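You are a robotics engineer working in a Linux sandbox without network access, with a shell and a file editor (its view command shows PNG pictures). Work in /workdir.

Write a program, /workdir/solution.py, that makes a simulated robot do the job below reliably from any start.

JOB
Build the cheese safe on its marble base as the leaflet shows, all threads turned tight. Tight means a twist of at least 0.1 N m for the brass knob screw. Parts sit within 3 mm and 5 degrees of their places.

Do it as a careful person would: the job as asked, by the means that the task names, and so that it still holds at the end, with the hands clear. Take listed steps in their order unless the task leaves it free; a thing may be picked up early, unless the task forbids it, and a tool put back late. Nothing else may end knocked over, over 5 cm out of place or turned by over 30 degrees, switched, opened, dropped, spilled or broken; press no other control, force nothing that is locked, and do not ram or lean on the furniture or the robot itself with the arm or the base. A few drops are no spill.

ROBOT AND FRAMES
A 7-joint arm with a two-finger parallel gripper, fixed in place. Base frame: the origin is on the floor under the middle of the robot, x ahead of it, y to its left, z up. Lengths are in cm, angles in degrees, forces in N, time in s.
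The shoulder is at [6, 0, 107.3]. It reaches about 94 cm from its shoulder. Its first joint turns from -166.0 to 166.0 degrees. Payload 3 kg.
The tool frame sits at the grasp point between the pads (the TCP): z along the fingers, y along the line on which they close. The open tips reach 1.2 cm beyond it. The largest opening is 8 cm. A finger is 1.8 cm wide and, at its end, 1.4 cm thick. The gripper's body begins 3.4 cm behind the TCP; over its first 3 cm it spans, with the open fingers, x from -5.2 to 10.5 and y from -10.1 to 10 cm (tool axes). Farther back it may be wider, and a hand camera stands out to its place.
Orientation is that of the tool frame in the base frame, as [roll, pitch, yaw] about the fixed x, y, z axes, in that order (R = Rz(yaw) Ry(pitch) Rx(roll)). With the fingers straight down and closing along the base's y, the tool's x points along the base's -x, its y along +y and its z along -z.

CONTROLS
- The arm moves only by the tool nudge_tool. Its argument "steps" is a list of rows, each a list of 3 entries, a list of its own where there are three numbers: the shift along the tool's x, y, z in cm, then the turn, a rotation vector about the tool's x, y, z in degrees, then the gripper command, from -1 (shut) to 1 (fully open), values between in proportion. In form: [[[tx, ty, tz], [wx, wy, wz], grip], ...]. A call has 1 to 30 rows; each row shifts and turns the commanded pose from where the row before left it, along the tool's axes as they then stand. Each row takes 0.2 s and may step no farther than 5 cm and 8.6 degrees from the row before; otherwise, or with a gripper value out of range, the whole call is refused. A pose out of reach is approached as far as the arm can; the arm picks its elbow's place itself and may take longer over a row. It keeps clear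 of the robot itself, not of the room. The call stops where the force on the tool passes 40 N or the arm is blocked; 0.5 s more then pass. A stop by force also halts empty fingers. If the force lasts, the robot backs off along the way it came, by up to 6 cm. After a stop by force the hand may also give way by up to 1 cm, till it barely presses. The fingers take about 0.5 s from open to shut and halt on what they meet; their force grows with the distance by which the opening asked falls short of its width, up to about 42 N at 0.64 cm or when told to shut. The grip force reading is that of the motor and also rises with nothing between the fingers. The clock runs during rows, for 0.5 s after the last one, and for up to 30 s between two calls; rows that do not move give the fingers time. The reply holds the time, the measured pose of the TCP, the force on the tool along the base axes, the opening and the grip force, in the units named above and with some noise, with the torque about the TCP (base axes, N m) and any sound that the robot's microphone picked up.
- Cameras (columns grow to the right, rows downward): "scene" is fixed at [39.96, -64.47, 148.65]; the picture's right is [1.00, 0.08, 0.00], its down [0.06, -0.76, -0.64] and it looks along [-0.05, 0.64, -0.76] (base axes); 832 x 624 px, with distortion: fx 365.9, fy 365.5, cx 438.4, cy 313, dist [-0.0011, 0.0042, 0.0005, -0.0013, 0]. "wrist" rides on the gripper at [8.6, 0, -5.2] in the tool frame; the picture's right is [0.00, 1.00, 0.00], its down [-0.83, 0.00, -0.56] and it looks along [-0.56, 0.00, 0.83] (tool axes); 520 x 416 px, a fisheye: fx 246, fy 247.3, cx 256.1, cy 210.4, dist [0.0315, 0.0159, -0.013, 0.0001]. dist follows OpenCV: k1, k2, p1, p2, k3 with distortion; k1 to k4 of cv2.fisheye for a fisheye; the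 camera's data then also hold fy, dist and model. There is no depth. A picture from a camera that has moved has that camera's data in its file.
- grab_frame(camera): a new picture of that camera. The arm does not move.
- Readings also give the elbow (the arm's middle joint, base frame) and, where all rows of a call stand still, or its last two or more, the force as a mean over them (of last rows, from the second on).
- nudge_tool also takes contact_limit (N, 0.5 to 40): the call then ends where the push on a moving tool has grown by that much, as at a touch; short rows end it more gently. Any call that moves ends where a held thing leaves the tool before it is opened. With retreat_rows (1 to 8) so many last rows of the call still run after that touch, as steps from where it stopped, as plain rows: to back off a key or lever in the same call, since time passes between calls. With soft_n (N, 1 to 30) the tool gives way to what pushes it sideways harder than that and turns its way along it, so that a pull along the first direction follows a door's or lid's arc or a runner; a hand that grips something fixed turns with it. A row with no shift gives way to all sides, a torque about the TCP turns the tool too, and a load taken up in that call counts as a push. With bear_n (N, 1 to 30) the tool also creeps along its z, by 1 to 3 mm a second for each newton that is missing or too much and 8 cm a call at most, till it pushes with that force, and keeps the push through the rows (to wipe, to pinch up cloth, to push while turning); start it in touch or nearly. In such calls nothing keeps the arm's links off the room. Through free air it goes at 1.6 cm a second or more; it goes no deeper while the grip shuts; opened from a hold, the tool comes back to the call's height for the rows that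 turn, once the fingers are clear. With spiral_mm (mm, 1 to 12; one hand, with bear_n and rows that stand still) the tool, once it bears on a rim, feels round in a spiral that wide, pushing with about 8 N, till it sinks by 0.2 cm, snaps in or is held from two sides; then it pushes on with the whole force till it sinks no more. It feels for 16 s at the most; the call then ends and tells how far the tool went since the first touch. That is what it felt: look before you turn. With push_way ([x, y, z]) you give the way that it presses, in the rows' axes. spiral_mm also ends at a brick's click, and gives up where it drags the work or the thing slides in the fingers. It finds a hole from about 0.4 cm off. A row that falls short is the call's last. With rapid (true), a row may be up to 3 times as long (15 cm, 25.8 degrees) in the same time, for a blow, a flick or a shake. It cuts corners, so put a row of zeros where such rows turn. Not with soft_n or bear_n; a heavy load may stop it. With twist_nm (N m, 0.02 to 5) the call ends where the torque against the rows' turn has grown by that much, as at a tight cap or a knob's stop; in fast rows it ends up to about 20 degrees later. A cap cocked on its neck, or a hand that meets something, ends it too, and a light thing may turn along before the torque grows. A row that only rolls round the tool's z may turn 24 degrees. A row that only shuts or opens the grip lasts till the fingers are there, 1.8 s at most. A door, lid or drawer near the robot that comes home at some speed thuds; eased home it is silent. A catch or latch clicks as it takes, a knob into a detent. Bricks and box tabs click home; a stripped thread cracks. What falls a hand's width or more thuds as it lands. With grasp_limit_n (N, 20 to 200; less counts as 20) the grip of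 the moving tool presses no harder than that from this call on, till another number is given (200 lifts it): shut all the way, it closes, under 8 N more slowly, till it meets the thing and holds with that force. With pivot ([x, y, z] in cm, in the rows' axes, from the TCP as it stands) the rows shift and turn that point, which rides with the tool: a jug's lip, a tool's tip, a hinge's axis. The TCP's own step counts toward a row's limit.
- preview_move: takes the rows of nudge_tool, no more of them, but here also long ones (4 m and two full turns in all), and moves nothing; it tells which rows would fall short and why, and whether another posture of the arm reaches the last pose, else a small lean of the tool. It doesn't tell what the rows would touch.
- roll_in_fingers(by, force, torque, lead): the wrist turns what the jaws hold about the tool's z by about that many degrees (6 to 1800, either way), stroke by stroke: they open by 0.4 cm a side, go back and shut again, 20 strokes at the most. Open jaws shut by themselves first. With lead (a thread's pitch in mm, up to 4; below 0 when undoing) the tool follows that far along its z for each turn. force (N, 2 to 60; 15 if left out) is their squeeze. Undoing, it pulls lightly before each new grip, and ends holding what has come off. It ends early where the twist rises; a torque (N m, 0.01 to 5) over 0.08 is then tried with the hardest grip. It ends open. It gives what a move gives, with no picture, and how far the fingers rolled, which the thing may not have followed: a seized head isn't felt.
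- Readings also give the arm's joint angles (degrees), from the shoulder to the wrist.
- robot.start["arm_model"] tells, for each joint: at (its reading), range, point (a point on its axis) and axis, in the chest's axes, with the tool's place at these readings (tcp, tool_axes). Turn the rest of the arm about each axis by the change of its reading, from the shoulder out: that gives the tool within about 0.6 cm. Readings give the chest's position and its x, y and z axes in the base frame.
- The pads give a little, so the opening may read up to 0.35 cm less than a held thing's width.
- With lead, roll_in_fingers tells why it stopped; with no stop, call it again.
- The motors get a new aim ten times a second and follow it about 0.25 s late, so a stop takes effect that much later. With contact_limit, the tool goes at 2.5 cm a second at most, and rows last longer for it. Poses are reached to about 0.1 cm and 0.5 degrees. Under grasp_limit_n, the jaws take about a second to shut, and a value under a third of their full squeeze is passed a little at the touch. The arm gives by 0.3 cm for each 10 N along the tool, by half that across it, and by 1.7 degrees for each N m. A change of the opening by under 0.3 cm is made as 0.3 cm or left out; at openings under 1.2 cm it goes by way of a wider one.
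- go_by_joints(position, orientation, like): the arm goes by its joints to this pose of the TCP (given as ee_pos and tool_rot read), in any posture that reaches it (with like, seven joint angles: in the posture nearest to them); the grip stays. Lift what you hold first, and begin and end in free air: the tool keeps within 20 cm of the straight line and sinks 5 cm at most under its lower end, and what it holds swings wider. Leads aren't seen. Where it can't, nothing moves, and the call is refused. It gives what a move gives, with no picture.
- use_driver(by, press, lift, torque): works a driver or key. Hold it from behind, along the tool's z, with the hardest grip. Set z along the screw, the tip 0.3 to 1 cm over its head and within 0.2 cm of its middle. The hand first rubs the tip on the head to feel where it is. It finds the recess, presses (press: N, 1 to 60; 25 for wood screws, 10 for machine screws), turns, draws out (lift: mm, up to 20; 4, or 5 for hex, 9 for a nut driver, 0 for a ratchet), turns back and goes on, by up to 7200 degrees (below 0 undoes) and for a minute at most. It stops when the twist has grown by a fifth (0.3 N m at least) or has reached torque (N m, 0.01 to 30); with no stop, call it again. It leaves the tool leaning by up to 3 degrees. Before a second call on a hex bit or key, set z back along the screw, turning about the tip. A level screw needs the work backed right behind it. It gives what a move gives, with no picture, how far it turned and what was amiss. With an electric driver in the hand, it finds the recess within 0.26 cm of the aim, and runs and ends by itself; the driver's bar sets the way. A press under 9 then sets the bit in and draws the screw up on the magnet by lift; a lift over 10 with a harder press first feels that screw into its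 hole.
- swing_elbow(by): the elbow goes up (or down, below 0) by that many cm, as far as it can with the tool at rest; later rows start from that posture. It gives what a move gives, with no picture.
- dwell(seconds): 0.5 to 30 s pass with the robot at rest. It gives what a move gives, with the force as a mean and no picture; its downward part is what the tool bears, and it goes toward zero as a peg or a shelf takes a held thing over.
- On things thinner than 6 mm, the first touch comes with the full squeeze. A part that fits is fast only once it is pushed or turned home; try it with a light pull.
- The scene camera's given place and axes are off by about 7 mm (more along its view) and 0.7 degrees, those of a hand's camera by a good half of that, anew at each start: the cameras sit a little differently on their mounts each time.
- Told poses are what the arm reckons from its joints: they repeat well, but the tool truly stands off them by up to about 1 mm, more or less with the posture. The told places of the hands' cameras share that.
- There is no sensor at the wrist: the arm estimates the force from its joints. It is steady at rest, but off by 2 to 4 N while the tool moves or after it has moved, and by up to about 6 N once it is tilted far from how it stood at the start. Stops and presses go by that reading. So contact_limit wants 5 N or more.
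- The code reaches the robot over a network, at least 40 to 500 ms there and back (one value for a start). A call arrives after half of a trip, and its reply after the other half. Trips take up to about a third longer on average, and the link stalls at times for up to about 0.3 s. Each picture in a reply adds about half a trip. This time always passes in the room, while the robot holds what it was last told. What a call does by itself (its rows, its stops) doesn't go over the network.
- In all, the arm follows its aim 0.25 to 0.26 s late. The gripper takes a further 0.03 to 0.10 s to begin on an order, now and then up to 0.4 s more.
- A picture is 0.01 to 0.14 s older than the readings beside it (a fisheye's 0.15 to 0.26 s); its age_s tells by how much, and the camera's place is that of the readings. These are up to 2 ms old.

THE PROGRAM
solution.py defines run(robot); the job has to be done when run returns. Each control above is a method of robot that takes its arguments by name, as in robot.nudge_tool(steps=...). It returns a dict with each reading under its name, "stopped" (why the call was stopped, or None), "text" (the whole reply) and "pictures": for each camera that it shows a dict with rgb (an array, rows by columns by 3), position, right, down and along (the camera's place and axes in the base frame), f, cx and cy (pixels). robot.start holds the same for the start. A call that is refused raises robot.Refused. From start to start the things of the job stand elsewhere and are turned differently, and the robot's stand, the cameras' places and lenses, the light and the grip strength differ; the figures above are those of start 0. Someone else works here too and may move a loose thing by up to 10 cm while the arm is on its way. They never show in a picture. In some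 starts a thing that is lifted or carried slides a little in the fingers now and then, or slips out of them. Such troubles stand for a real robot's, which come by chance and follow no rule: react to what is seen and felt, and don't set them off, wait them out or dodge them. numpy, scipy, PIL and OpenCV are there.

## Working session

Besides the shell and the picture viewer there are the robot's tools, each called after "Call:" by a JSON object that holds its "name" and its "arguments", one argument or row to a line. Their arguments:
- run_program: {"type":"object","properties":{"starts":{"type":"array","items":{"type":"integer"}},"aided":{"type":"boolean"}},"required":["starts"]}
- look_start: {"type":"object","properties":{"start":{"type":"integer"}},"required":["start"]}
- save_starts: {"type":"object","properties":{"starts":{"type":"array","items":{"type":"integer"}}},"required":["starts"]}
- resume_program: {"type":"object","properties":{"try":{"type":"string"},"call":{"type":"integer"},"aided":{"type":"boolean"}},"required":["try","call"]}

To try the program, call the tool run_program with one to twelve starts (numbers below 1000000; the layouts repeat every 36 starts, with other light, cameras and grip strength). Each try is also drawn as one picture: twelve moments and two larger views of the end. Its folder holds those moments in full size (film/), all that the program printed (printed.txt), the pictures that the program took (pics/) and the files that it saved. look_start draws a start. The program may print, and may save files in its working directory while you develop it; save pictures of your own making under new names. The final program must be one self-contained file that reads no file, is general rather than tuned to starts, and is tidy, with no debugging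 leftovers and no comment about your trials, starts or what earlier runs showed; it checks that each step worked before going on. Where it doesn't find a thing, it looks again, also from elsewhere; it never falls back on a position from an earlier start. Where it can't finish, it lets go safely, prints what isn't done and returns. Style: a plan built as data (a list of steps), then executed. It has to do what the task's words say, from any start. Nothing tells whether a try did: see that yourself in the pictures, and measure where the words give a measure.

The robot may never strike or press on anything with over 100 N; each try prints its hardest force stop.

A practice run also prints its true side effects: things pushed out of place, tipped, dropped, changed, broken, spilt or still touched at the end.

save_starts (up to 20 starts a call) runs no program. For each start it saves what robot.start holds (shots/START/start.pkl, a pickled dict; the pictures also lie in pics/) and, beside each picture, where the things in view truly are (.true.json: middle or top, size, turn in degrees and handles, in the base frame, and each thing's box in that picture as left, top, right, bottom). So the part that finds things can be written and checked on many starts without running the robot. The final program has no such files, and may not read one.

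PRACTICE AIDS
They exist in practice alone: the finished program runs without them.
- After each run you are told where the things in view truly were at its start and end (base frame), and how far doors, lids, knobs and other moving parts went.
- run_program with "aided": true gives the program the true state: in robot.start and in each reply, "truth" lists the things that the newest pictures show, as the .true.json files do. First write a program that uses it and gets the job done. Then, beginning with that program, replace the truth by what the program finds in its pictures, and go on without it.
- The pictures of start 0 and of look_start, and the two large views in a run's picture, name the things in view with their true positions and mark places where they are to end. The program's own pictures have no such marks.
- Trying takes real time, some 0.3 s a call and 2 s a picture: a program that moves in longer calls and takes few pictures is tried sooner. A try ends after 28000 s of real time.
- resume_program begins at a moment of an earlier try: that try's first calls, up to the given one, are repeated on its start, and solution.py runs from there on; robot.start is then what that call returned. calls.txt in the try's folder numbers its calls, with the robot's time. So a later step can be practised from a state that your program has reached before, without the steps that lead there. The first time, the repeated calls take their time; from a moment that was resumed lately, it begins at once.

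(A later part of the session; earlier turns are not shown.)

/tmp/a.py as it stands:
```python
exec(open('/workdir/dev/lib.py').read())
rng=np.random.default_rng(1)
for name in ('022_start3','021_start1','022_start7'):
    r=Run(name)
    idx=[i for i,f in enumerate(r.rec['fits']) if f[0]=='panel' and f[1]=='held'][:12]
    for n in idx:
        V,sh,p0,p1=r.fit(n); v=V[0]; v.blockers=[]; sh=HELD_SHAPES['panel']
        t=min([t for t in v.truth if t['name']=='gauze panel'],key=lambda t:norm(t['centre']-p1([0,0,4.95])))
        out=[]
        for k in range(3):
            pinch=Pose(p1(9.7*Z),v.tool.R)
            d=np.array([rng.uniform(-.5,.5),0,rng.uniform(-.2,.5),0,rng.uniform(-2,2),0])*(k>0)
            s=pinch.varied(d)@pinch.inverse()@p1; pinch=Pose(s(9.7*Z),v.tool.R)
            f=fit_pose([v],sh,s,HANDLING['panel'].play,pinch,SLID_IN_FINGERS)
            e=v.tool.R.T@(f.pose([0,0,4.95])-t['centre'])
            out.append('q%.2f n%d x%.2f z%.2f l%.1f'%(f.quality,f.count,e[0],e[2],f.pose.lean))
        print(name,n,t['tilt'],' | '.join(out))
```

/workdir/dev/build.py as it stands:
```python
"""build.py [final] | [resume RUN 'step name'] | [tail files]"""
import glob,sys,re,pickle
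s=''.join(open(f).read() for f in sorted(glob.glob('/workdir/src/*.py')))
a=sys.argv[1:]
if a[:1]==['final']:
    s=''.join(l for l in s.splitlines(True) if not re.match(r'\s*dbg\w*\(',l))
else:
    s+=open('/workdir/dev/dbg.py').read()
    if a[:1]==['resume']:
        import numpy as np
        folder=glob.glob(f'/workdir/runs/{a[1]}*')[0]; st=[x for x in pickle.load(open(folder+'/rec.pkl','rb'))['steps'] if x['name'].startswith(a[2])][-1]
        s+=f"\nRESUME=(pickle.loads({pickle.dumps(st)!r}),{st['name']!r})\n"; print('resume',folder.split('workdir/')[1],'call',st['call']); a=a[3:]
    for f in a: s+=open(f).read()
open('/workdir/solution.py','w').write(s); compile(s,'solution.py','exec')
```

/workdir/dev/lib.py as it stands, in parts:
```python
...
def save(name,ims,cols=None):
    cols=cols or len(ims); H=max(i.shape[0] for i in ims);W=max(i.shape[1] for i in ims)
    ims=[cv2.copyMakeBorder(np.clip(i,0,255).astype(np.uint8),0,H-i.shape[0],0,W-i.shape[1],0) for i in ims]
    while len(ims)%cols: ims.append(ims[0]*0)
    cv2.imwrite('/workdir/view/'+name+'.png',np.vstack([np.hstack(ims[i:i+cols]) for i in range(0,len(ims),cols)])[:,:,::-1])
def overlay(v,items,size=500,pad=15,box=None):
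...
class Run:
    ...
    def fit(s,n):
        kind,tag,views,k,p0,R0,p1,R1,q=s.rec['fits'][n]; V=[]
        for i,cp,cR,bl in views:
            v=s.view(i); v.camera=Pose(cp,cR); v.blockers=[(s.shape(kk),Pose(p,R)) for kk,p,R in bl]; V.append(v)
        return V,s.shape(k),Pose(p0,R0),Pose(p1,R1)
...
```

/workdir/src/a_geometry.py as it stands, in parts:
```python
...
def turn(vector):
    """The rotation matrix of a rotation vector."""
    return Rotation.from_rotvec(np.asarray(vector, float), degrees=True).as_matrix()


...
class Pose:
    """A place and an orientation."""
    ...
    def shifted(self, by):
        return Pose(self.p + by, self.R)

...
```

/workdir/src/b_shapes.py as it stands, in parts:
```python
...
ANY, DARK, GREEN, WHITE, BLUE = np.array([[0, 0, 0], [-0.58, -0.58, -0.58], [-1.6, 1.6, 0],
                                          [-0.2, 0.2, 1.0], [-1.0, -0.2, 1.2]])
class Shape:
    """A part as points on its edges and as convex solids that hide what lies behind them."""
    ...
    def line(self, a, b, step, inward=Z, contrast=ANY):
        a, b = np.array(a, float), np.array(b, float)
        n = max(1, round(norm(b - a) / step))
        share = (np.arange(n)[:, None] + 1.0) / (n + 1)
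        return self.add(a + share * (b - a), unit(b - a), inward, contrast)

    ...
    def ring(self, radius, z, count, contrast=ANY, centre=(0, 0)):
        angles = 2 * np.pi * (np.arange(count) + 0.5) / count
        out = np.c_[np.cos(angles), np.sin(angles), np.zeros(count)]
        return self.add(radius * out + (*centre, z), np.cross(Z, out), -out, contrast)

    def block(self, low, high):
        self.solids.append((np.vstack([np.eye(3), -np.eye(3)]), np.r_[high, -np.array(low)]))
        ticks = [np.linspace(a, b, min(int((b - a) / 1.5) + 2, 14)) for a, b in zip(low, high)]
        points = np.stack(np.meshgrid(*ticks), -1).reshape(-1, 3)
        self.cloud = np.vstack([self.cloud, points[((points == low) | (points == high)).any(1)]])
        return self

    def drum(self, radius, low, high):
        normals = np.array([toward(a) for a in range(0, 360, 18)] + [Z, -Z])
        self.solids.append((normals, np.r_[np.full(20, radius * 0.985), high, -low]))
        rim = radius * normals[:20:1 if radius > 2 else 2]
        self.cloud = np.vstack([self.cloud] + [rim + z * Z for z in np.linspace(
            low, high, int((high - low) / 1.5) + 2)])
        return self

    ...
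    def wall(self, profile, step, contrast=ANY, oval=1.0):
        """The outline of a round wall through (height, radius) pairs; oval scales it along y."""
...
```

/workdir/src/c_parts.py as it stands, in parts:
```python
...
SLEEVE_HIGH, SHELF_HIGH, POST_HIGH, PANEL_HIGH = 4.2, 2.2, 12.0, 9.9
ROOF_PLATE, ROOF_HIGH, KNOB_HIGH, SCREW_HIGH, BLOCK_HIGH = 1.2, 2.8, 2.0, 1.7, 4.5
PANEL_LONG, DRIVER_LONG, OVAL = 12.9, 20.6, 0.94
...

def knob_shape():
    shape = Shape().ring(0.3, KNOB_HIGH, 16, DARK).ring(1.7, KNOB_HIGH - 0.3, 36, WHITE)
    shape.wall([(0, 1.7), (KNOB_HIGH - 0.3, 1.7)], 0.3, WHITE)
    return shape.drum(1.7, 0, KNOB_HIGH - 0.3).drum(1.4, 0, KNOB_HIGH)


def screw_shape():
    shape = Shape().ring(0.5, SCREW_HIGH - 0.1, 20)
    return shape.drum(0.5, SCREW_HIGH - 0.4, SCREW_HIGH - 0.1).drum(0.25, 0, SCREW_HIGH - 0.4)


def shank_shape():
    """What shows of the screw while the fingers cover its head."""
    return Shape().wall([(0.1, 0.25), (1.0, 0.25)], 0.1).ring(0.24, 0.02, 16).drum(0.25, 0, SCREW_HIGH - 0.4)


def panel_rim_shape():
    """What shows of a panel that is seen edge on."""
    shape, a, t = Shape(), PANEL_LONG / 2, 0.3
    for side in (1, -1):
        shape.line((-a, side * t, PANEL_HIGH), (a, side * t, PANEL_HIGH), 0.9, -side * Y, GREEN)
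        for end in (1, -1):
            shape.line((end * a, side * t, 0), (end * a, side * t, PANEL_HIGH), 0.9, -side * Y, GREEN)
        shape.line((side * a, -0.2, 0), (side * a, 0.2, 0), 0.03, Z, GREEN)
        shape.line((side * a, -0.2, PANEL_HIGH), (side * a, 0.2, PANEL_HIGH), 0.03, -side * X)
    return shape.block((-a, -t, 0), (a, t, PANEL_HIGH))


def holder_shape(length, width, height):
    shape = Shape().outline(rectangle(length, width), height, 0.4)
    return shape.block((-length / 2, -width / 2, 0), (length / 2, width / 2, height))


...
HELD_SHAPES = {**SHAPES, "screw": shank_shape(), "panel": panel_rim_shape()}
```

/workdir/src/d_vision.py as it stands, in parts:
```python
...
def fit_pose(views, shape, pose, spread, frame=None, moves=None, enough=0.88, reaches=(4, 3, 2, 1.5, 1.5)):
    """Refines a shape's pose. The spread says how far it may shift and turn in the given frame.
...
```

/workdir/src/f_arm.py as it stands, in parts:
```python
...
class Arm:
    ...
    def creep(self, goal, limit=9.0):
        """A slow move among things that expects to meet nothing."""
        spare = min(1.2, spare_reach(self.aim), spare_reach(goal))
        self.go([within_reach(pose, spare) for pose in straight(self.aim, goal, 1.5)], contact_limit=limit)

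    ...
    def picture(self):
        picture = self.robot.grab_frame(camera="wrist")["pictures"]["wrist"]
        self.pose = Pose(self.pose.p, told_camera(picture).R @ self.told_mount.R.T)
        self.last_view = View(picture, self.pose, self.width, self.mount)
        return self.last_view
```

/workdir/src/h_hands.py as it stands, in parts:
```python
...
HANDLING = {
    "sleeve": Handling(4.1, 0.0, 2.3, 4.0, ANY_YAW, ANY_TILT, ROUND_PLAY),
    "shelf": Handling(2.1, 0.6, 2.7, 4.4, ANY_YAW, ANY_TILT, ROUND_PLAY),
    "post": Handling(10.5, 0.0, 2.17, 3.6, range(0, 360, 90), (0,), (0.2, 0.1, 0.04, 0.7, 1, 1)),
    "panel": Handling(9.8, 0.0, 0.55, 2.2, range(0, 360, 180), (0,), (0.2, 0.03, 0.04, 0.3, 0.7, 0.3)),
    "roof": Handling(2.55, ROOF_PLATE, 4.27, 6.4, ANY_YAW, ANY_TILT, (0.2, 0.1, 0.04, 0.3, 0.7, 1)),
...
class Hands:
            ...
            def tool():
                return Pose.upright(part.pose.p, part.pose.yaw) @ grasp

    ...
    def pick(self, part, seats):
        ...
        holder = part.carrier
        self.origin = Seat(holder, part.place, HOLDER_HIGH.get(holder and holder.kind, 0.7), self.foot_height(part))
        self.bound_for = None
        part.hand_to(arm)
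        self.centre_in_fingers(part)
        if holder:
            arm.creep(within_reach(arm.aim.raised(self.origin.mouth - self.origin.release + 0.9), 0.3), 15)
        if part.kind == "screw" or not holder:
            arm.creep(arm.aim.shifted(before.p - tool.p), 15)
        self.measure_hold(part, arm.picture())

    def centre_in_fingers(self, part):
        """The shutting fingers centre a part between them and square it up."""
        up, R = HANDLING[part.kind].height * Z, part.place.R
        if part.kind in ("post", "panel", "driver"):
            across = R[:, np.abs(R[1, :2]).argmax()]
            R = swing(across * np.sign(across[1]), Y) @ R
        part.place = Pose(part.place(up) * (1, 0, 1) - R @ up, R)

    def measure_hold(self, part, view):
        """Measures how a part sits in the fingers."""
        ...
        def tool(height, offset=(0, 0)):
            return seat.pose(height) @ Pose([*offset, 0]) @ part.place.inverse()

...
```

View /workdir/view/a.png

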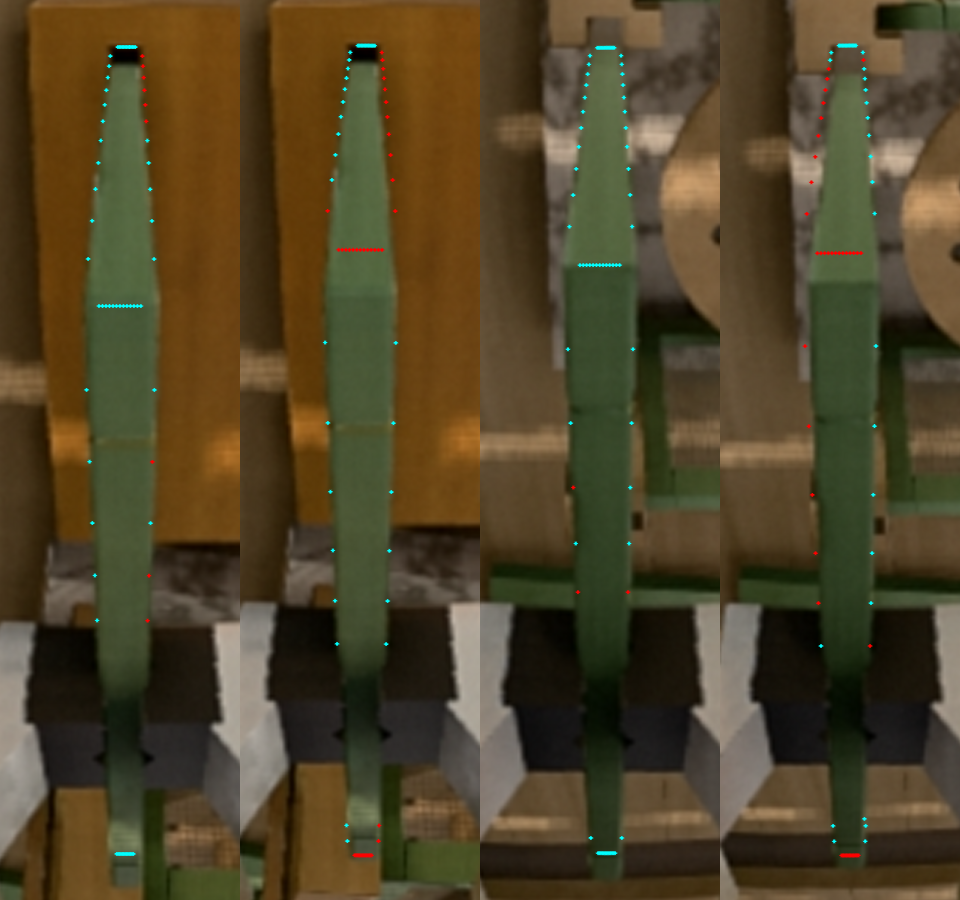

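```bash
cd /workdir; python3 - <<'E'
s=open('src/c_parts.py').read()
old=s[s.index('def panel_rim_shape'):s.index('def holder_shape')]
new='''def panel_rim_shape():
    """What shows of a panel that is seen edge on, from over its end toward x."""
    shape, a, t = Shape(), PANEL_LONG / 2, 0.3
    for side in (1, -1):
        shape.line((-a, side * t, PANEL_HIGH), (a, side * t, PANEL_HIGH), 0.9, -side * Y, GREEN)
        shape.line((a, side * t, 0), (a, side * t, PANEL_HIGH), 0.9, -side * Y, GREEN)
    for x, z, inward, contrast in ((a, 0, Z, GREEN), (a, PANEL_HIGH, -X, ANY), (-a, PANEL_HIGH, X, GREEN)):
        shape.line((x, -0.2, z), (x, 0.2, z), 0.03, inward, contrast)
    return shape.block((-a, -t, 0), (a, t, PANEL_HIGH))


'''
s=s.replace(old,new)
old=s[s.index('def knob_shape'):s.index('def panel_rim_shape')]
new='''def knob_shape():
    shape = Shape().ring(0.32, KNOB_HIGH, 16, DARK).ring(1.7, KNOB_HIGH - 0.3, 36).ring(1.4, KNOB_HIGH, 24)
    shape.wall([(0, 1.7), (KNOB_HIGH - 0.3, 1.7)], 0.3, WHITE)
    return shape.drum(1.7, 0, KNOB_HIGH - 0.3).drum(1.4, 0, KNOB_HIGH)


def screw_shape():
    shape = Shape().ring(0.5, SCREW_HIGH - 0.1, 20)
    return shape.drum(0.5, SCREW_HIGH - 0.4, SCREW_HIGH - 0.1).drum(0.25, 0, SCREW_HIGH - 0.4)


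def shank_shape():
    """What shows of the screw while the fingers cover its head."""
    shape = Shape().wall([(0.1, 0.29), (1.0, 0.29)], 0.1).ring(0.27, 0.04, 16).ring(0.5, SCREW_HIGH - 0.4, 24)
    return shape.drum(0.28, 0.04, SCREW_HIGH - 0.4).drum(0.5, SCREW_HIGH - 0.4, SCREW_HIGH - 0.1)


'''
s=s.replace(old,new)
open('src/c_parts.py','w').write(s)
s=open('src/h_hands.py').read()
s=s.replace('''        up, R = HANDLING[part.kind].height * Z, part.place.R
''','''        up, R = HANDLING[part.kind].height * Z, part.place.R
        if part.kind == "panel" and R[0, 0] < 0:
            R = R @ turn(180 * Z)
''')
open('src/h_hands.py','w').write(s)
E
sed -i "s/        out=\[\]/        out=[]; p1=p1 if (v.tool.R.T@p1.R)[0,0]>0 else p1@Pose.upright((0,0,0),180)/" /tmp/a.py; python3 /tmp/a.py
cat > /tmp/b.py <<'E'
exec(open('/workdir/dev/lib.py').read())
ims=[]
for name in ('021_start1',):
    r=Run(name)
    for n,kind in ((132,'knob'),(133,'knob'),(135,'knob'),(137,'knob'),(140,'screw'),(142,'screw')):
        V,sh,p0,p1=r.fit(n); sh=HELD_SHAPES[kind]; v=V[0]
        f=fit_pose([v],sh,p1,HANDLING[kind].play,Pose(p1(1.6*Z),v.tool.R)); print(kind,f.quality,f.count,f.x)
        ims.append(overlay(v,[(sh,f.pose)],380))
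save('a',ims,3)
E
python3 /tmp/b.py
```

```text
022_start3 92 0 q0.94 n77 x-0.07 z0.01 l0.5 | q0.79 n77 x-0.13 z-0.47 l5.8 | q0.77 n75 x-0.03 z0.38 l2.1
022_start3 94 0 q0.97 n77 x-0.09 z-0.02 l0.6 | q0.97 n77 x-0.08 z-0.03 l0.6 | q0.92 n77 x-0.10 z-0.07 l0.9
022_start3 99 0 q0.99 n77 x-0.16 z-0.03 l0.4 | q0.79 n77 x0.07 z-0.20 l1.4 | q0.79 n77 x0.07 z-0.21 l1.4
022_start3 101 0 q0.96 n77 x-0.04 z0.05 l0.3 | q0.97 n77 x-0.04 z0.04 l0.3 | q0.97 n77 x-0.05 z0.06 l0.3
022_start3 106 0 q0.83 n77 x0.07 z-0.06 l0.9 | q0.81 n77 x0.09 z-0.15 l1.3 | q0.84 n77 x0.09 z-0.08 l1.0
022_start3 108 0 q1.00 n77 x-0.09 z-0.03 l0.4 | q1.00 n77 x-0.12 z0.00 l0.3 | q0.97 n77 x-0.09 z-0.07 l0.7
022_start3 113 0 q0.64 n77 x0.37 z-0.03 l0.3 | q0.76 n79 x0.28 z-0.24 l1.8 | q0.75 n79 x0.26 z-0.20 l1.8
022_start3 115 0 q0.97 n77 x-0.08 z-0.08 l0.2 | q0.97 n77 x-0.07 z-0.10 l0.2 | q0.97 n77 x-0.08 z-0.08 l0.2
022_start3 117 2 q0.87 n77 x-0.04 z0.15 l1.4 | q1.00 n77 x-0.03 z0.11 l1.5 | q1.00 n77 x-0.02 z0.08 l1.5
022_start3 119 2 q0.82 n77 x-0.06 z0.11 l1.4 | q0.99 n77 x-0.04 z0.04 l1.5 | q0.99 n77 x-0.04 z0.06 l1.5
022_start3 121 2 q1.00 n77 x-0.02 z0.03 l1.6 | q1.00 n77 x-0.01 z0.01 l1.6 | q1.00 n77 x0.00 z-0.01 l1.6
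022_start3 123 2 q1.00 n77 x-0.01 z0.07 l1.9 | q1.00 n77 x-0.02 z0.08 l1.9 | q1.00 n77 x-0.01 z0.06 l1.9
021_start1 98 0 q0.97 n77 x-0.08 z0.01 l0.1 | q0.82 n79 x0.11 z-0.18 l1.2 | q0.84 n79 x0.11 z-0.18 l1.2
021_start1 100 0 q0.99 n77 x0.07 z-0.03 l0.2 | q0.99 n77 x0.07 z-0.03 l0.2 | q0.97 n77 x0.08 z-0.06 l0.2
021_start1 105 0 q0.97 n77 x-0.11 z-0.04 l0.3 | q1.00 n77 x-0.15 z-0.02 l0.4 | q0.97 n77 x-0.12 z-0.08 l0.4
021_start1 107 0 q0.90 n77 x0.07 z-0.00 l0.3 | q0.90 n77 x0.08 z-0.02 l0.3 | q0.90 n77 x0.07 z-0.01 l0.3
021_start1 112 0 q1.00 n77 x-0.14 z-0.04 l0.4 | q0.78 n77 x-0.11 z-0.16 l0.2 | q0.81 n77 x-0.13 z0.05 l0.1
021_start1 114 0 q0.99 n77 x-0.03 z-0.05 l0.3 | q0.95 n77 x-0.00 z-0.05 l0.2 | q0.82 n77 x-0.02 z0.04 l0.2
021_start1 119 0 q0.83 n77 x-0.17 z-0.01 l0.2 | q0.71 n77 x-0.15 z0.07 l0.8 | q0.69 n72 x-0.22 z0.48 l1.0
021_start1 121 0 q0.96 n77 x0.00 z0.04 l0.1 | q0.97 n77 x-0.01 z0.07 l0.1 | q0.95 n77 x0.00 z0.03 l0.1
022_start7 116 0 q0.96 n75 x-0.07 z-0.06 l0.4 | q0.96 n75 x-0.08 z-0.06 l0.4 | q0.78 n77 x0.29 z-0.30 l1.9
022_start7 118 0 q0.97 n75 x-0.01 z-0.08 l0.2 | q0.95 n75 x0.01 z-0.11 l0.3 | q0.96 n75 x0.00 z-0.10 l0.2
022_start7 123 1 q0.75 n72 x0.08 z0.04 l0.3 | q0.84 n74 x0.12 z-0.09 l0.2 | q0.86 n74 x0.11 z-0.07 l0.2
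022_start7 125 1 q0.97 n74 x0.01 z0.06 l1.3 | q0.97 n74 x0.02 z0.04 l1.3 | q0.97 n74 x0.02 z0.04 l1.3
022_start7 130 0 q0.99 n76 x-0.10 z0.02 l0.5 | q0.80 n76 x0.06 z-0.08 l1.2 | q0.96 n76 x-0.08 z0.00 l0.5
022_start7 132 1 q0.92 n76 x-0.12 z0.01 l0.5 | q0.76 n76 x0.10 z-0.15 l0.6 | q0.76 n76 x0.10 z-0.16 l0.6
022_start7 137 0 q0.75 n75 x0.08 z-0.01 l1.1 | q0.78 n74 x0.02 z0.24 l1.6 | q0.77 n74 x-0.01 z0.34 l1.7
022_start7 139 0 q0.94 n77 x0.04 z-0.04 l0.2 | q0.95 n77 x0.02 z-0.00 l0.2 | q0.94 n77 x0.03 z-0.03 l0.2
knob 0.9545454545454546 88 [-0.003  0.003 -0.012  0.01  -0.221  0.   ]
knob 0.8793103448275862 58 [ 0.009 -0.004 -0.028  0.001 -0.348  0.   ]
knob 0.8793103448275862 58 [ 0.014 -0.002 -0.028  0.025 -0.387  0.   ]
knob 0.9318181818181818 88 [ 0.003 -0.001 -0.011  0.023 -0.016  0.   ]
screw 0.9411764705882353 34 [ 0.145  0.05   0.002 -0.075 -0.192  0.   ]
screw 0.7941176470588235 34 [ 0.045  0.044 -0.001 -0.135  0.119  0.   ]
```

View /workdir/view/a.png

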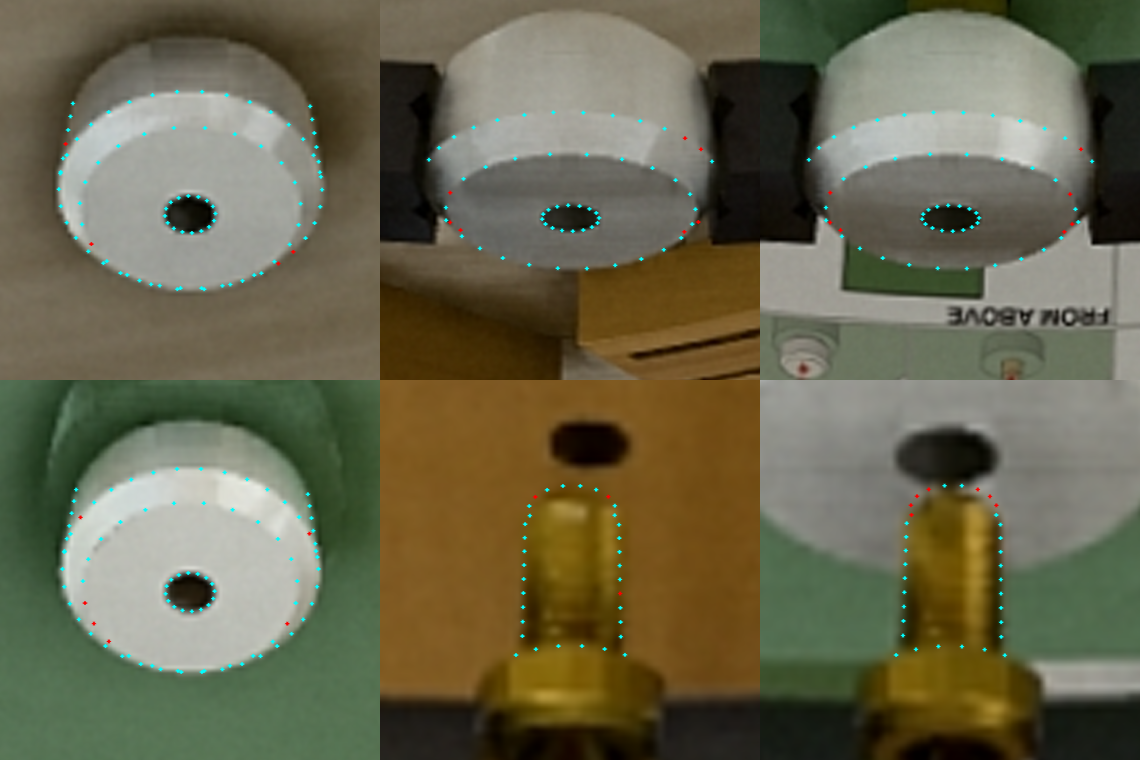

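```bash
cd /workdir; python3 - <<'E'
s=open('src/c_parts.py').read()
s=s.replace("shape = Shape().wall([(0.1, 0.29), (1.0, 0.29)], 0.1).ring(0.27, 0.04, 16)","shape = Shape().wall([(0.15, 0.29), (1.05, 0.29)], 0.1).ring(0.28, 0.12, 16)").replace("drum(0.28, 0.04, SCREW","drum(0.28, 0.12, SCREW")
open('src/c_parts.py','w').write(s)
s=open('src/h_hands.py').read()
s=s.replace('''            arm.creep(arm.aim.shifted(before.p - tool.p), 15)
        self.measure_hold(part, arm.picture())
''','''            arm.creep(arm.aim.shifted(before.p - tool.p), 15)
''')
open('src/h_hands.py','w').write(s)
E
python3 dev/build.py
```

```text
(no output)
```

Call:
{"name": "run_program", "arguments": {
  "starts": [29,11,10,19,7,3],
  "aided": true
}}

```text
start 29: the program ran to its end; ended at 494 s after 192 calls; force stops 0; side effects: none; picture: runs/023_start29/film.png
truly, at the start (base frame, cm): marble base middle [55.0, 62.2, 82.1], turned -38.0 degrees; beech spacer sleeve middle [51.2, 35.3, 76.1], turned -146.0 degrees; round cheese shelf middle [31.1, 63.6, 75.1], turned -39.0 degrees; grooved post middle [15.5, 73.1, 80.8], turned -56.0 degrees; grooved post middle [18.9, 68.1, 80.8], turned -56.0 degrees; grooved post middle [23.9, 71.5, 80.8], turned -56.0 degrees; grooved post middle [20.5, 76.4, 80.8], turned -56.0 degrees; gauze panel middle [59.3, 36.1, 79.7], turned -44.0 degrees; gauze panel middle [62.1, 38.9, 79.7], turned -44.0 degrees; gauze panel middle [64.8, 41.8, 79.7], turned -44.0 degrees; gauze panel middle [67.6, 44.7, 79.7], turned -44.0 degrees; green safe roof middle [36.6, 83.0, 75.4], turned -140.0 degrees; white china knob middle [41.4, 49.4, 75.0], turned 153.0 degrees; brass knob screw middle [72.1, 26.2, 78.0],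 turned -42.0 degrees; post holder middle [19.7, 72.3, 75.1], turned -56.0 degrees
truly, at the end (base frame, cm): marble base middle [50.5, 56.6, 82.1], turned -38.0 degrees; round cheese shelf middle [50.5, 56.5, 81.5], turned -79.0 degrees; grooved post middle [51.7, 46.7, 80.8], turned 52.0 degrees; grooved post middle [49.4, 66.4, 80.8], turned -128.0 degrees; grooved post middle [40.7, 55.4, 80.8], turned -38.0 degrees; grooved post middle [52.3, 71.4, 76.4], turned 52.0 degrees; gauze panel middle [59.3, 36.1, 79.7], turned -44.0 degrees; gauze panel middle [62.1, 38.9, 79.7], turned -44.0 degrees; gauze panel middle [64.8, 41.8, 79.7], turned -44.0 degrees; gauze panel middle [67.6, 44.7, 79.7], turned -44.0 degrees; green safe roof middle [36.6, 83.0, 75.4], turned -140.0 degrees; white china knob middle [41.4, 49.4, 75.0], turned 153.0 degrees; panel holder middle [63.4, 40.4, 75.3], turned -44.0 degrees; leaflet middle [79.6, 79.4, 87.3], turned -51.0 degrees; cross screwdriver middle [76.0, 30.5, 84.8], turned -136.0 degrees; post holder middle [19.7, 72.2, 75.1], turned -56.0 degrees
set post 4: it slipped out of the fingers
set post 4: the post was not found again
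set post 4: the post was not found again

start 11: the program ran to its end; ended at 200 s after 69 calls; force stops 0; side effects: none; picture: runs/023_start11/film.png
truly, at the start (base frame, cm): marble base middle [52.1, 52.4, 82.1], turned -50.0 degrees; beech spacer sleeve middle [72.9, 57.1, 76.1], turned -143.0 degrees; round cheese shelf middle [30.2, 55.0, 75.1], turned -46.0 degrees; grooved post middle [14.2, 65.5, 80.8], turned -49.0 degrees; grooved post middle [18.1, 61.0, 80.8], turned -49.0 degrees; grooved post middle [22.6, 64.9, 80.8], turned -49.0 degrees; grooved post middle [18.7, 69.4, 80.8], turned -49.0 degrees; gauze panel middle [60.9, 31.0, 79.7], turned -41.0 degrees; gauze panel middle [63.5, 34.0, 79.7], turned -41.0 degrees; gauze panel middle [66.1, 37.0, 79.7], turned -41.0 degrees; gauze panel middle [68.7, 40.0, 79.7], turned -41.0 degrees; green safe roof middle [35.0, 82.5, 75.4], turned 169.0 degrees; white china knob middle [65.0, 15.5, 75.0], turned 132.0 degrees; post holder middle [18.4, 65.2, 75.1], turned -49.0 degrees
truly, at the end (base frame, cm): marble base middle [52.5, 53.3, 82.1], turned -50.0 degrees; beech spacer sleeve middle [72.9, 57.1, 76.1], turned -143.0 degrees; round cheese shelf middle [30.2, 55.0, 75.1], turned -46.0 degrees; grooved post middle [14.2, 65.5, 80.8], turned -49.0 degrees; grooved post middle [18.1, 61.0, 80.8], turned -49.0 degrees; grooved post middle [22.6, 64.9, 80.8], turned -49.0 degrees; grooved post middle [18.7, 69.4, 80.8], turned -49.0 degrees; gauze panel middle [60.9, 31.0, 79.7], turned -41.0 degrees; gauze panel middle [63.5, 34.0, 79.7], turned -41.0 degrees; gauze panel middle [66.1, 37.0, 79.7], turned -41.0 degrees; gauze panel middle [68.7, 40.0, 79.7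], turned -41.0 degrees; green safe roof middle [35.0, 82.5, 75.4], turned 169.0 degrees; leaflet middle [80.2, 73.3, 87.3], turned -37.0 degrees; panel holder middle [64.8, 35.5, 75.3], turned -41.0 degrees; screwdriver holder middle [82.1, 30.0, 76.2], turned -53.0 degrees; cross screwdriver middle [84.3, 31.7, 84.8], turned -147.0 degrees
slide the sleeve over the rod: the arm was stopped (stopped in row 4: the arm was blocked; the commanded pose is now the measured one)
slide the sleeve over the rod: the arm was stopped (stopped in row 5: the arm was blocked (forearm on something outside); the commanded pose is now the measured one)
slide the sleeve over the rod: the arm was stopped (stopped in row 7: the arm was blocked (forearm on something outside); the commanded pose is now the measured one)

start 10: the program ran to its end; ended at 315 s after 112 calls; force stops 0; side effects: none; picture: runs/023_start10/film.png
truly, at the start (base frame, cm): marble base middle [42.7, 42.7, 82.1], turned 129.0 degrees; beech spacer sleeve middle [49.0, 26.8, 76.1], turned -106.0 degrees; round cheese shelf middle [27.4, 53.5, 75.1], turned -41.0 degrees; grooved post middle [11.4, 64.7, 80.8], turned -50.0 degrees; grooved post middle [15.2, 60.1, 80.8], turned -50.0 degrees; grooved post middle [19.8, 64.0, 80.8], turned -50.0 degrees; grooved post middle [15.9, 68.5, 80.8], turned -50.0 degrees; gauze panel middle [60.7, 47.5, 79.7], turned -34.0 degrees; gauze panel middle [63.0, 50.8, 79.7], turned -34.0 degrees; gauze panel middle [65.2, 54.1, 79.7], turned -34.0 degrees; gauze panel middle [67.5, 57.4, 79.7], turned -34.0 degrees; green safe roof middle [34.1, 73.6, 75.4], turned -126.0 degrees; white china knob middle [59.1, 29.6, 75.0], turned -154.0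 degrees; brass knob screw middle [62.1, 20.7, 78.0], turned -72.0 degrees; post holder middle [15.6, 64.3, 75.1], turned -50.0 degrees
truly, at the end (base frame, cm): marble base middle [42.7, 42.7, 82.1], turned 129.0 degrees; round cheese shelf middle [42.7, 42.6, 81.5], turned -63.0 degrees; grooved post middle [11.4, 64.7, 80.8], turned -50.0 degrees; grooved post middle [29.8, 47.9, 75.1], turned -31.0 degrees; grooved post middle [19.8, 64.0, 80.8], turned -50.0 degrees; grooved post middle [15.9, 68.5, 80.8], turned -50.0 degrees; gauze panel middle [60.7, 47.5, 79.7], turned -34.0 degrees; gauze panel middle [63.0, 50.8, 79.7], turned -34.0 degrees; gauze panel middle [65.2, 54.1, 79.7], turned -34.0 degrees; gauze panel middle [67.5, 57.4, 79.7], turned -34.0 degrees; green safe roof middle [34.1, 73.6, 75.4], turned -126.0 degrees; brass knob screw middle [62.1, 20.7, 78.0], turned -72.0 degrees; panel holder middle [64.1, 52.4, 75.3], turned -34.0 degrees; post holder middle [15.6, 64.3, 75.1], turned -50.0 degrees; leaflet middle [65.3, 81.7, 87.3], turned -42.0 degrees
set post 1: it slipped out of the fingers
set post 1: the post was not found again
set post 1: the post was not found again

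start 19: the program ran to its end; ended at 1248 s after 437 calls; force stops 0; side effects: none; picture: runs/023_start19/film.png
truly, at the start (base frame, cm): marble base middle [47.0, 33.5, 82.1], turned -40.0 degrees; beech spacer sleeve middle [80.7, 30.5, 76.1], turned 127.0 degrees; round cheese shelf middle [29.2, 41.0, 75.1], turned -43.0 degrees; grooved post middle [15.6, 54.6, 80.8], turned -60.0 degrees; grooved post middle [18.5, 49.4, 80.8], turned -60.0 degrees; grooved post middle [23.7, 52.4, 80.8], turned -60.0 degrees; grooved post middle [20.8, 57.6, 80.8], turned -60.0 degrees; gauze panel middle [61.5, 20.7, 79.7], turned -52.0 degrees; gauze panel middle [64.6, 23.1, 79.7], turned -52.0 degrees; gauze panel middle [67.8, 25.6, 79.7], turned -52.0 degrees; gauze panel middle [70.9, 28.1, 79.7], turned -52.0 degrees; green safe roof middle [39.6, 62.1, 75.4], turned -25.0 degrees; white china knob middle [69.5, 40.3, 75.0], turned 130.0 degrees; cross screwdriver middle [69.2, 4.0, 84.8], turned -148.0 degrees; screwdriver holder middle [67.0, 2.3, 76.2], turned -54.0 degrees; panel holder middle [66.2, 24.4, 75.3], turned -52.0 degrees
truly, at the end (base frame, cm): marble base middle [47.0, 33.5, 82.1], turned -40.0 degrees; grooved post middle [47.8, 23.7, 80.8], turned 49.0 degrees; grooved post middle [46.2, 43.4, 80.8], turned -130.0 degrees; grooved post middle [37.1, 32.7, 80.8], turned -40.0 degrees; grooved post middle [56.8, 34.3, 80.8], turned 140.0 degrees; gauze panel middle [41.7, 38.0, 81.1], turned 50.0 degrees; gauze panel middle [42.5, 28.2, 81.1], turned -40.0 degrees; gauze panel middle [52.3, 29.0, 81.1], turned 50.0 degrees; gauze panel middle [51.5, 38.8, 81.1], turned -40.0 degrees; green safe roof middle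 [47.0, 33.6, 87.6], turned -40.0 degrees; white china knob middle [46.9, 33.5, 90.0], turned 119.0 degrees; cross screwdriver middle [69.1, 3.9, 84.8], turned -149.0 degrees; screwdriver holder middle [66.8, 2.2, 76.2], turned -54.0 degrees; panel holder middle [66.2, 24.4, 75.3], turned -52.0 degrees
put the screwdriver back: the driver does not sit where it was put
put the screwdriver back: the driver was not found again
put the screwdriver back: the driver was not found again

start 7: the program ran to its end; ended at 1612 s after 629 calls; force stops 0; side effects: none; picture: runs/023_start7/film.png
truly, at the start (base frame, cm): marble base middle [48.7, 55.9, 82.1], turned -45.0 degrees; beech spacer sleeve middle [44.1, 41.5, 76.1], turned 161.0 degrees; round cheese shelf middle [25.8, 59.9, 75.1], turned -52.0 degrees; grooved post middle [13.6, 71.9, 80.8], turned -33.0 degrees; grooved post middle [18.6, 68.6, 80.8], turned -33.0 degrees; grooved post middle [21.9, 73.6, 80.8], turned -33.0 degrees; grooved post middle [16.9, 76.9, 80.8], turned -33.0 degrees; gauze panel middle [61.9, 42.9, 79.7], turned -51.0 degrees; gauze panel middle [65.0, 45.4, 79.7], turned -51.0 degrees; gauze panel middle [68.1, 48.0, 79.7], turned -51.0 degrees; gauze panel middle [71.2, 50.5, 79.7], turned -51.0 degrees; green safe roof middle [35.6, 82.2, 75.4], turned -152.0 degrees; white china knob middle [54.9, 31.2, 75.0], turned 171.0 degrees; brass knob screw middle [72.7, 33.2, 78.0], turned -50.0 degrees; cross screwdriver middle [77.1, 36.9, 84.8], turned -144.0 degrees; screwdriver holder middle [75.0, 35.1, 76.2], turned -50.0 degrees
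truly, at the end (base frame, cm): marble base middle [48.8, 55.9, 82.1], turned -45.0 degrees; beech spacer sleeve middle [48.8, 56.0, 78.3], turned 176.0 degrees; round cheese shelf middle [48.8, 55.9, 81.5], turned -86.0 degrees; grooved post middle [48.9, 46.0, 80.8], turned 45.0 degrees; grooved post middle [58.7, 56.0, 80.8], turned 135.0 degrees; gauze panel middle [53.9, 51.1, 81.1], turned 46.0 degrees; gauze panel middle [53.7, 61.0, 81.1], turned 135.0 degrees; green safe roof middle [48.8, 55.9, 87.6], turned -44.0 degrees; white china knob middle [48.9, 56.0, 90.0], turned -173.0 degrees; brass knob screw middle [48.8, 55.9, 90.5], turned -34.0 degrees; cross screwdriver middle [77.1, 36.9, 84.8], turned -144.0 degrees; screwdriver holder middle [75.0, 35.1, 76.2], turned -50.0 degrees; panel holder middle [64.9, 44.8, 75.3], turned -51.0 degrees; leaflet middle [75.6, 76.6, 87.3], turned -44.0 degrees
put on the roof: the roof does not go in
put on the roof: the roof does not go in
tighten the screw: the hand cannot get at the driver or at its place
tighten the screw: the hand cannot get at the driver or at its place
tighten the screw: the hand cannot get at the driver or at its place

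start 3: the program ran to its end; ended at 1270 s after 425 calls; force stops 0; side effects: none; picture: runs/023_start3/film.png
truly, at the start (base frame, cm): marble base middle [48.4, 55.5, 82.1], turned -49.0 degrees; beech spacer sleeve middle [58.8, 27.5, 76.1], turned 140.0 degrees; round cheese shelf middle [24.0, 59.2, 75.1], turned -46.0 degrees; grooved post middle [11.9, 72.0, 80.8], turned -59.0 degrees; grooved post middle [15.1, 66.8, 80.8], turned -59.0 degrees; grooved post middle [20.2, 70.0, 80.8], turned -59.0 degrees; grooved post middle [17.1, 75.1, 80.8], turned -59.0 degrees; gauze panel middle [59.9, 37.2, 79.7], turned -38.0 degrees; gauze panel middle [62.4, 40.4, 79.7], turned -38.0 degrees; gauze panel middle [64.9, 43.5, 79.7], turned -38.0 degrees; gauze panel middle [67.4, 46.6, 79.7], turned -38.0 degrees; green safe roof middle [30.6, 84.3, 75.4], turned -55.0 degrees; white china knob middle [44.5, 37.1, 75.0], turned -168.0 degrees; cross screwdriver middle [75.3, 29.9, 84.8], turned -135.0 degrees; screwdriver holder middle [73.6, 27.8, 76.2], turned -41.0 degrees; panel holder middle [63.6, 41.9, 75.3], turned -38.0 degrees
truly, at the end (base frame, cm): marble base middle [48.4, 55.5, 82.1], turned -49.0 degrees; beech spacer sleeve middle [48.4, 55.6, 78.3], turned 149.0 degrees; round cheese shelf middle [48.4, 55.5, 81.5], turned -89.0 degrees; grooved post middle [47.7, 45.7, 80.8], turned 41.0 degrees; grooved post middle [49.1, 65.4, 80.8], turned -139.0 degrees; grooved post middle [38.5, 56.3, 80.8], turned -49.0 degrees; grooved post middle [58.3, 54.8, 80.8], turned 130.0 degrees; gauze panel middle [43.8, 60.9, 81.1], turned 41.0 degrees; gauze panel middle [53.0, 50.3, 81.1], turned 41.0 degrees; gauze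 panel middle [53.7, 60.2, 81.1], turned -49.0 degrees; green safe roof middle [48.4, 55.6, 87.6], turned 40.0 degrees; white china knob middle [48.4, 55.6, 90.0], turned -157.0 degrees; brass knob screw middle [48.4, 55.5, 90.5], turned -165.0 degrees; cross screwdriver middle [75.3, 29.8, 84.8], turned -139.0 degrees; screwdriver holder middle [73.4, 27.6, 76.2], turned -41.0 degrees; panel holder middle [63.6, 41.9, 75.3], turned -38.0 degrees
The cheese safe is built.
```

```bash
cd /workdir; python3 dev/sum.py 023
```

```text
== 023_start10 last: set post 1 91 stuck {}
    [slide the sleeve over the rod] down sleeve (0.0, 0.0) -0.4
    [slide the shelf over the rod] down shelf (0.0, 0.0) -0.32
    [set post 1] call 102: stopped in row 22: the held thing left the tool; the commanded pose is now the measured on heard: thud
    [set post 1] TROUBLE set post 1 it slipped out of the fingers
    [set post 1] GONE post [38.62 53.9 97.29] [33, 34]
    [set post 1] TROUBLE set post 1 the post was not found again
    [set post 1] GONE post [38.62 53.9 74. ] [35, 36]
    [set post 1] TROUBLE set post 1 the post was not found again
== 023_start11 last: slide the sleeve over the rod 41 stuck {}
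    grasp sleeve yaw -160.0 tilt 40.0 (0.72,)
    [slide the sleeve over the rod] call 49: stopped in row 4: the arm was blocked; the commanded pose is now the measured one the forearm leant on something, up to 24 N stops so far: 1
    [slide the sleeve over the rod] TROUBLE slide the sleeve over the rod the arm was stopped (stopped in row 4: the arm was blocked; the commanded pose is now the measured one)
    [slide the sleeve over the rod] call 50: the forearm leant on something, up to 7 N stops so far: 1
    ...
    [slide the sleeve over the rod] call 67: stops so far: 2
    [slide the sleeve over the rod] call 68: stops so far: 2
    [slide the sleeve over the rod] call 69: stopped in row 7: the arm was blocked (forearm on something outside); the commanded pose i the forearm leant on something, up to 30 N stops so far: 3
    [slide the sleeve over the rod] TROUBLE slide the sleeve over the rod the arm was stopped (stopped in row 7: the arm was blocked (forearm on something outside); the commanded pose is now the measured on
== 023_start19 last: put the screwdriver back 406 stuck {'set post 3': 1, 'put on the knob': 3}
    [slide the sleeve over the rod] down sleeve (0.0, 0.0) -0.31
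    [slide the shelf over the rod] down shelf (0.0, 0.0) -0.25
    [slide in panel 1] down panel (0.0, 0.0) -0.31
    [slide in panel 2] down panel (0.0, 0.0) -0.35
    ...
    [put the screwdriver back] fit161 driver q0.32 n75 [0.02, 0.0, 0.03, 0.0, 0.0, 0.0]  T [ 0.17 -0.02 0.05] 95 tilt 85
    [put the screwdriver back] fit163 driver q0.4 n73 [0.01, 0.01, 0.0, -0.0, -0.0, -0.0]  T [ 0.22 -0.04 0.02] 95 tilt 85
    [put the screwdriver back] GONE driver [69.4 4.04 74.02] [110, 111]
    [put the screwdriver back] TROUBLE put the screwdriver back the driver was not found again
== 023_start29 last: set post 4 171 stuck {'set post 2': 1}
    [slide the shelf over the rod] down shelf (0.0, 0.0) -0.25
    [bring the base within reach] draw base [-4.59 -5.83 0. ] 0.23
    [set post 4] call 182: stopped in row 30: the held thing left the tool; the commanded pose is now the measured on heard: thud
    [set post 4] TROUBLE set post 4 it slipped out of the fingers
    [set post 4] GONE post [53.2 58.12 97.27] [51, 52]
    [set post 4] TROUBLE set post 4 the post was not found again
    [set post 4] GONE post [53.2 58.12 74.01] [53, 54]
    [set post 4] TROUBLE set post 4 the post was not found again
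== 023_start3 last: put the screwdriver back 412 stuck {'set post 4': 2, 'set the screw into the knob': 3}
    [slide the sleeve over the rod] down sleeve (0.0, 0.0) -0.28
    [slide the shelf over the rod] down shelf (0.0, 0.0) -0.32
    [slide in panel 1] down panel (0.0, 0.0) -0.35
    [slide in panel 2] down panel (0.0, 0.0) -0.36
    ...
    [set the screw into the knob] down screw (0.0, 0.0) 0.47
    [set the screw into the knob] fit135 held screw q0.82 n34 [-0.82, -0.71, 0.63, 2.88, -3.39, 0.01]  T [-0.24 -0.18 0.08] 0 tilt 2
    [tighten the screw] fit150 held driver q0.59 n80 [-0.14, 0.32, 0.01, 0.59, 0.34, 0.0]  T [ 0.07 0.47 -0.01] 96 tilt 86
    [tighten the screw] driven 111.0 the twist has grown 0.0
== 023_start7 last: tighten the screw 611 stuck {'set post 3': 1, 'put on the roof': 29}
    [slide the sleeve over the rod] down sleeve (0.0, 0.0) -0.36
    [slide the shelf over the rod] down shelf (0.0, 0.0) -0.3
    [bring the panels within reach] draw rack [-2.05 -2.25 0. ] 1.5
    [bring the panels within reach] fit90 rack q0.81 n450 [0.31, 0.45, 0.03, 0.0, 0.0, 0.04]  T [-0.01 0.01 0.04] 180 tilt 0
    ...
    grasp driver yaw 90.0 tilt 0.0 (-0.85,)
    [tighten the screw] TROUBLE tighten the screw the hand cannot get at the driver or at its place
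    grasp driver yaw 90.0 tilt 0.0 (-0.82,)
    [tighten the screw] TROUBLE tighten the screw the hand cannot get at the driver or at its place
```

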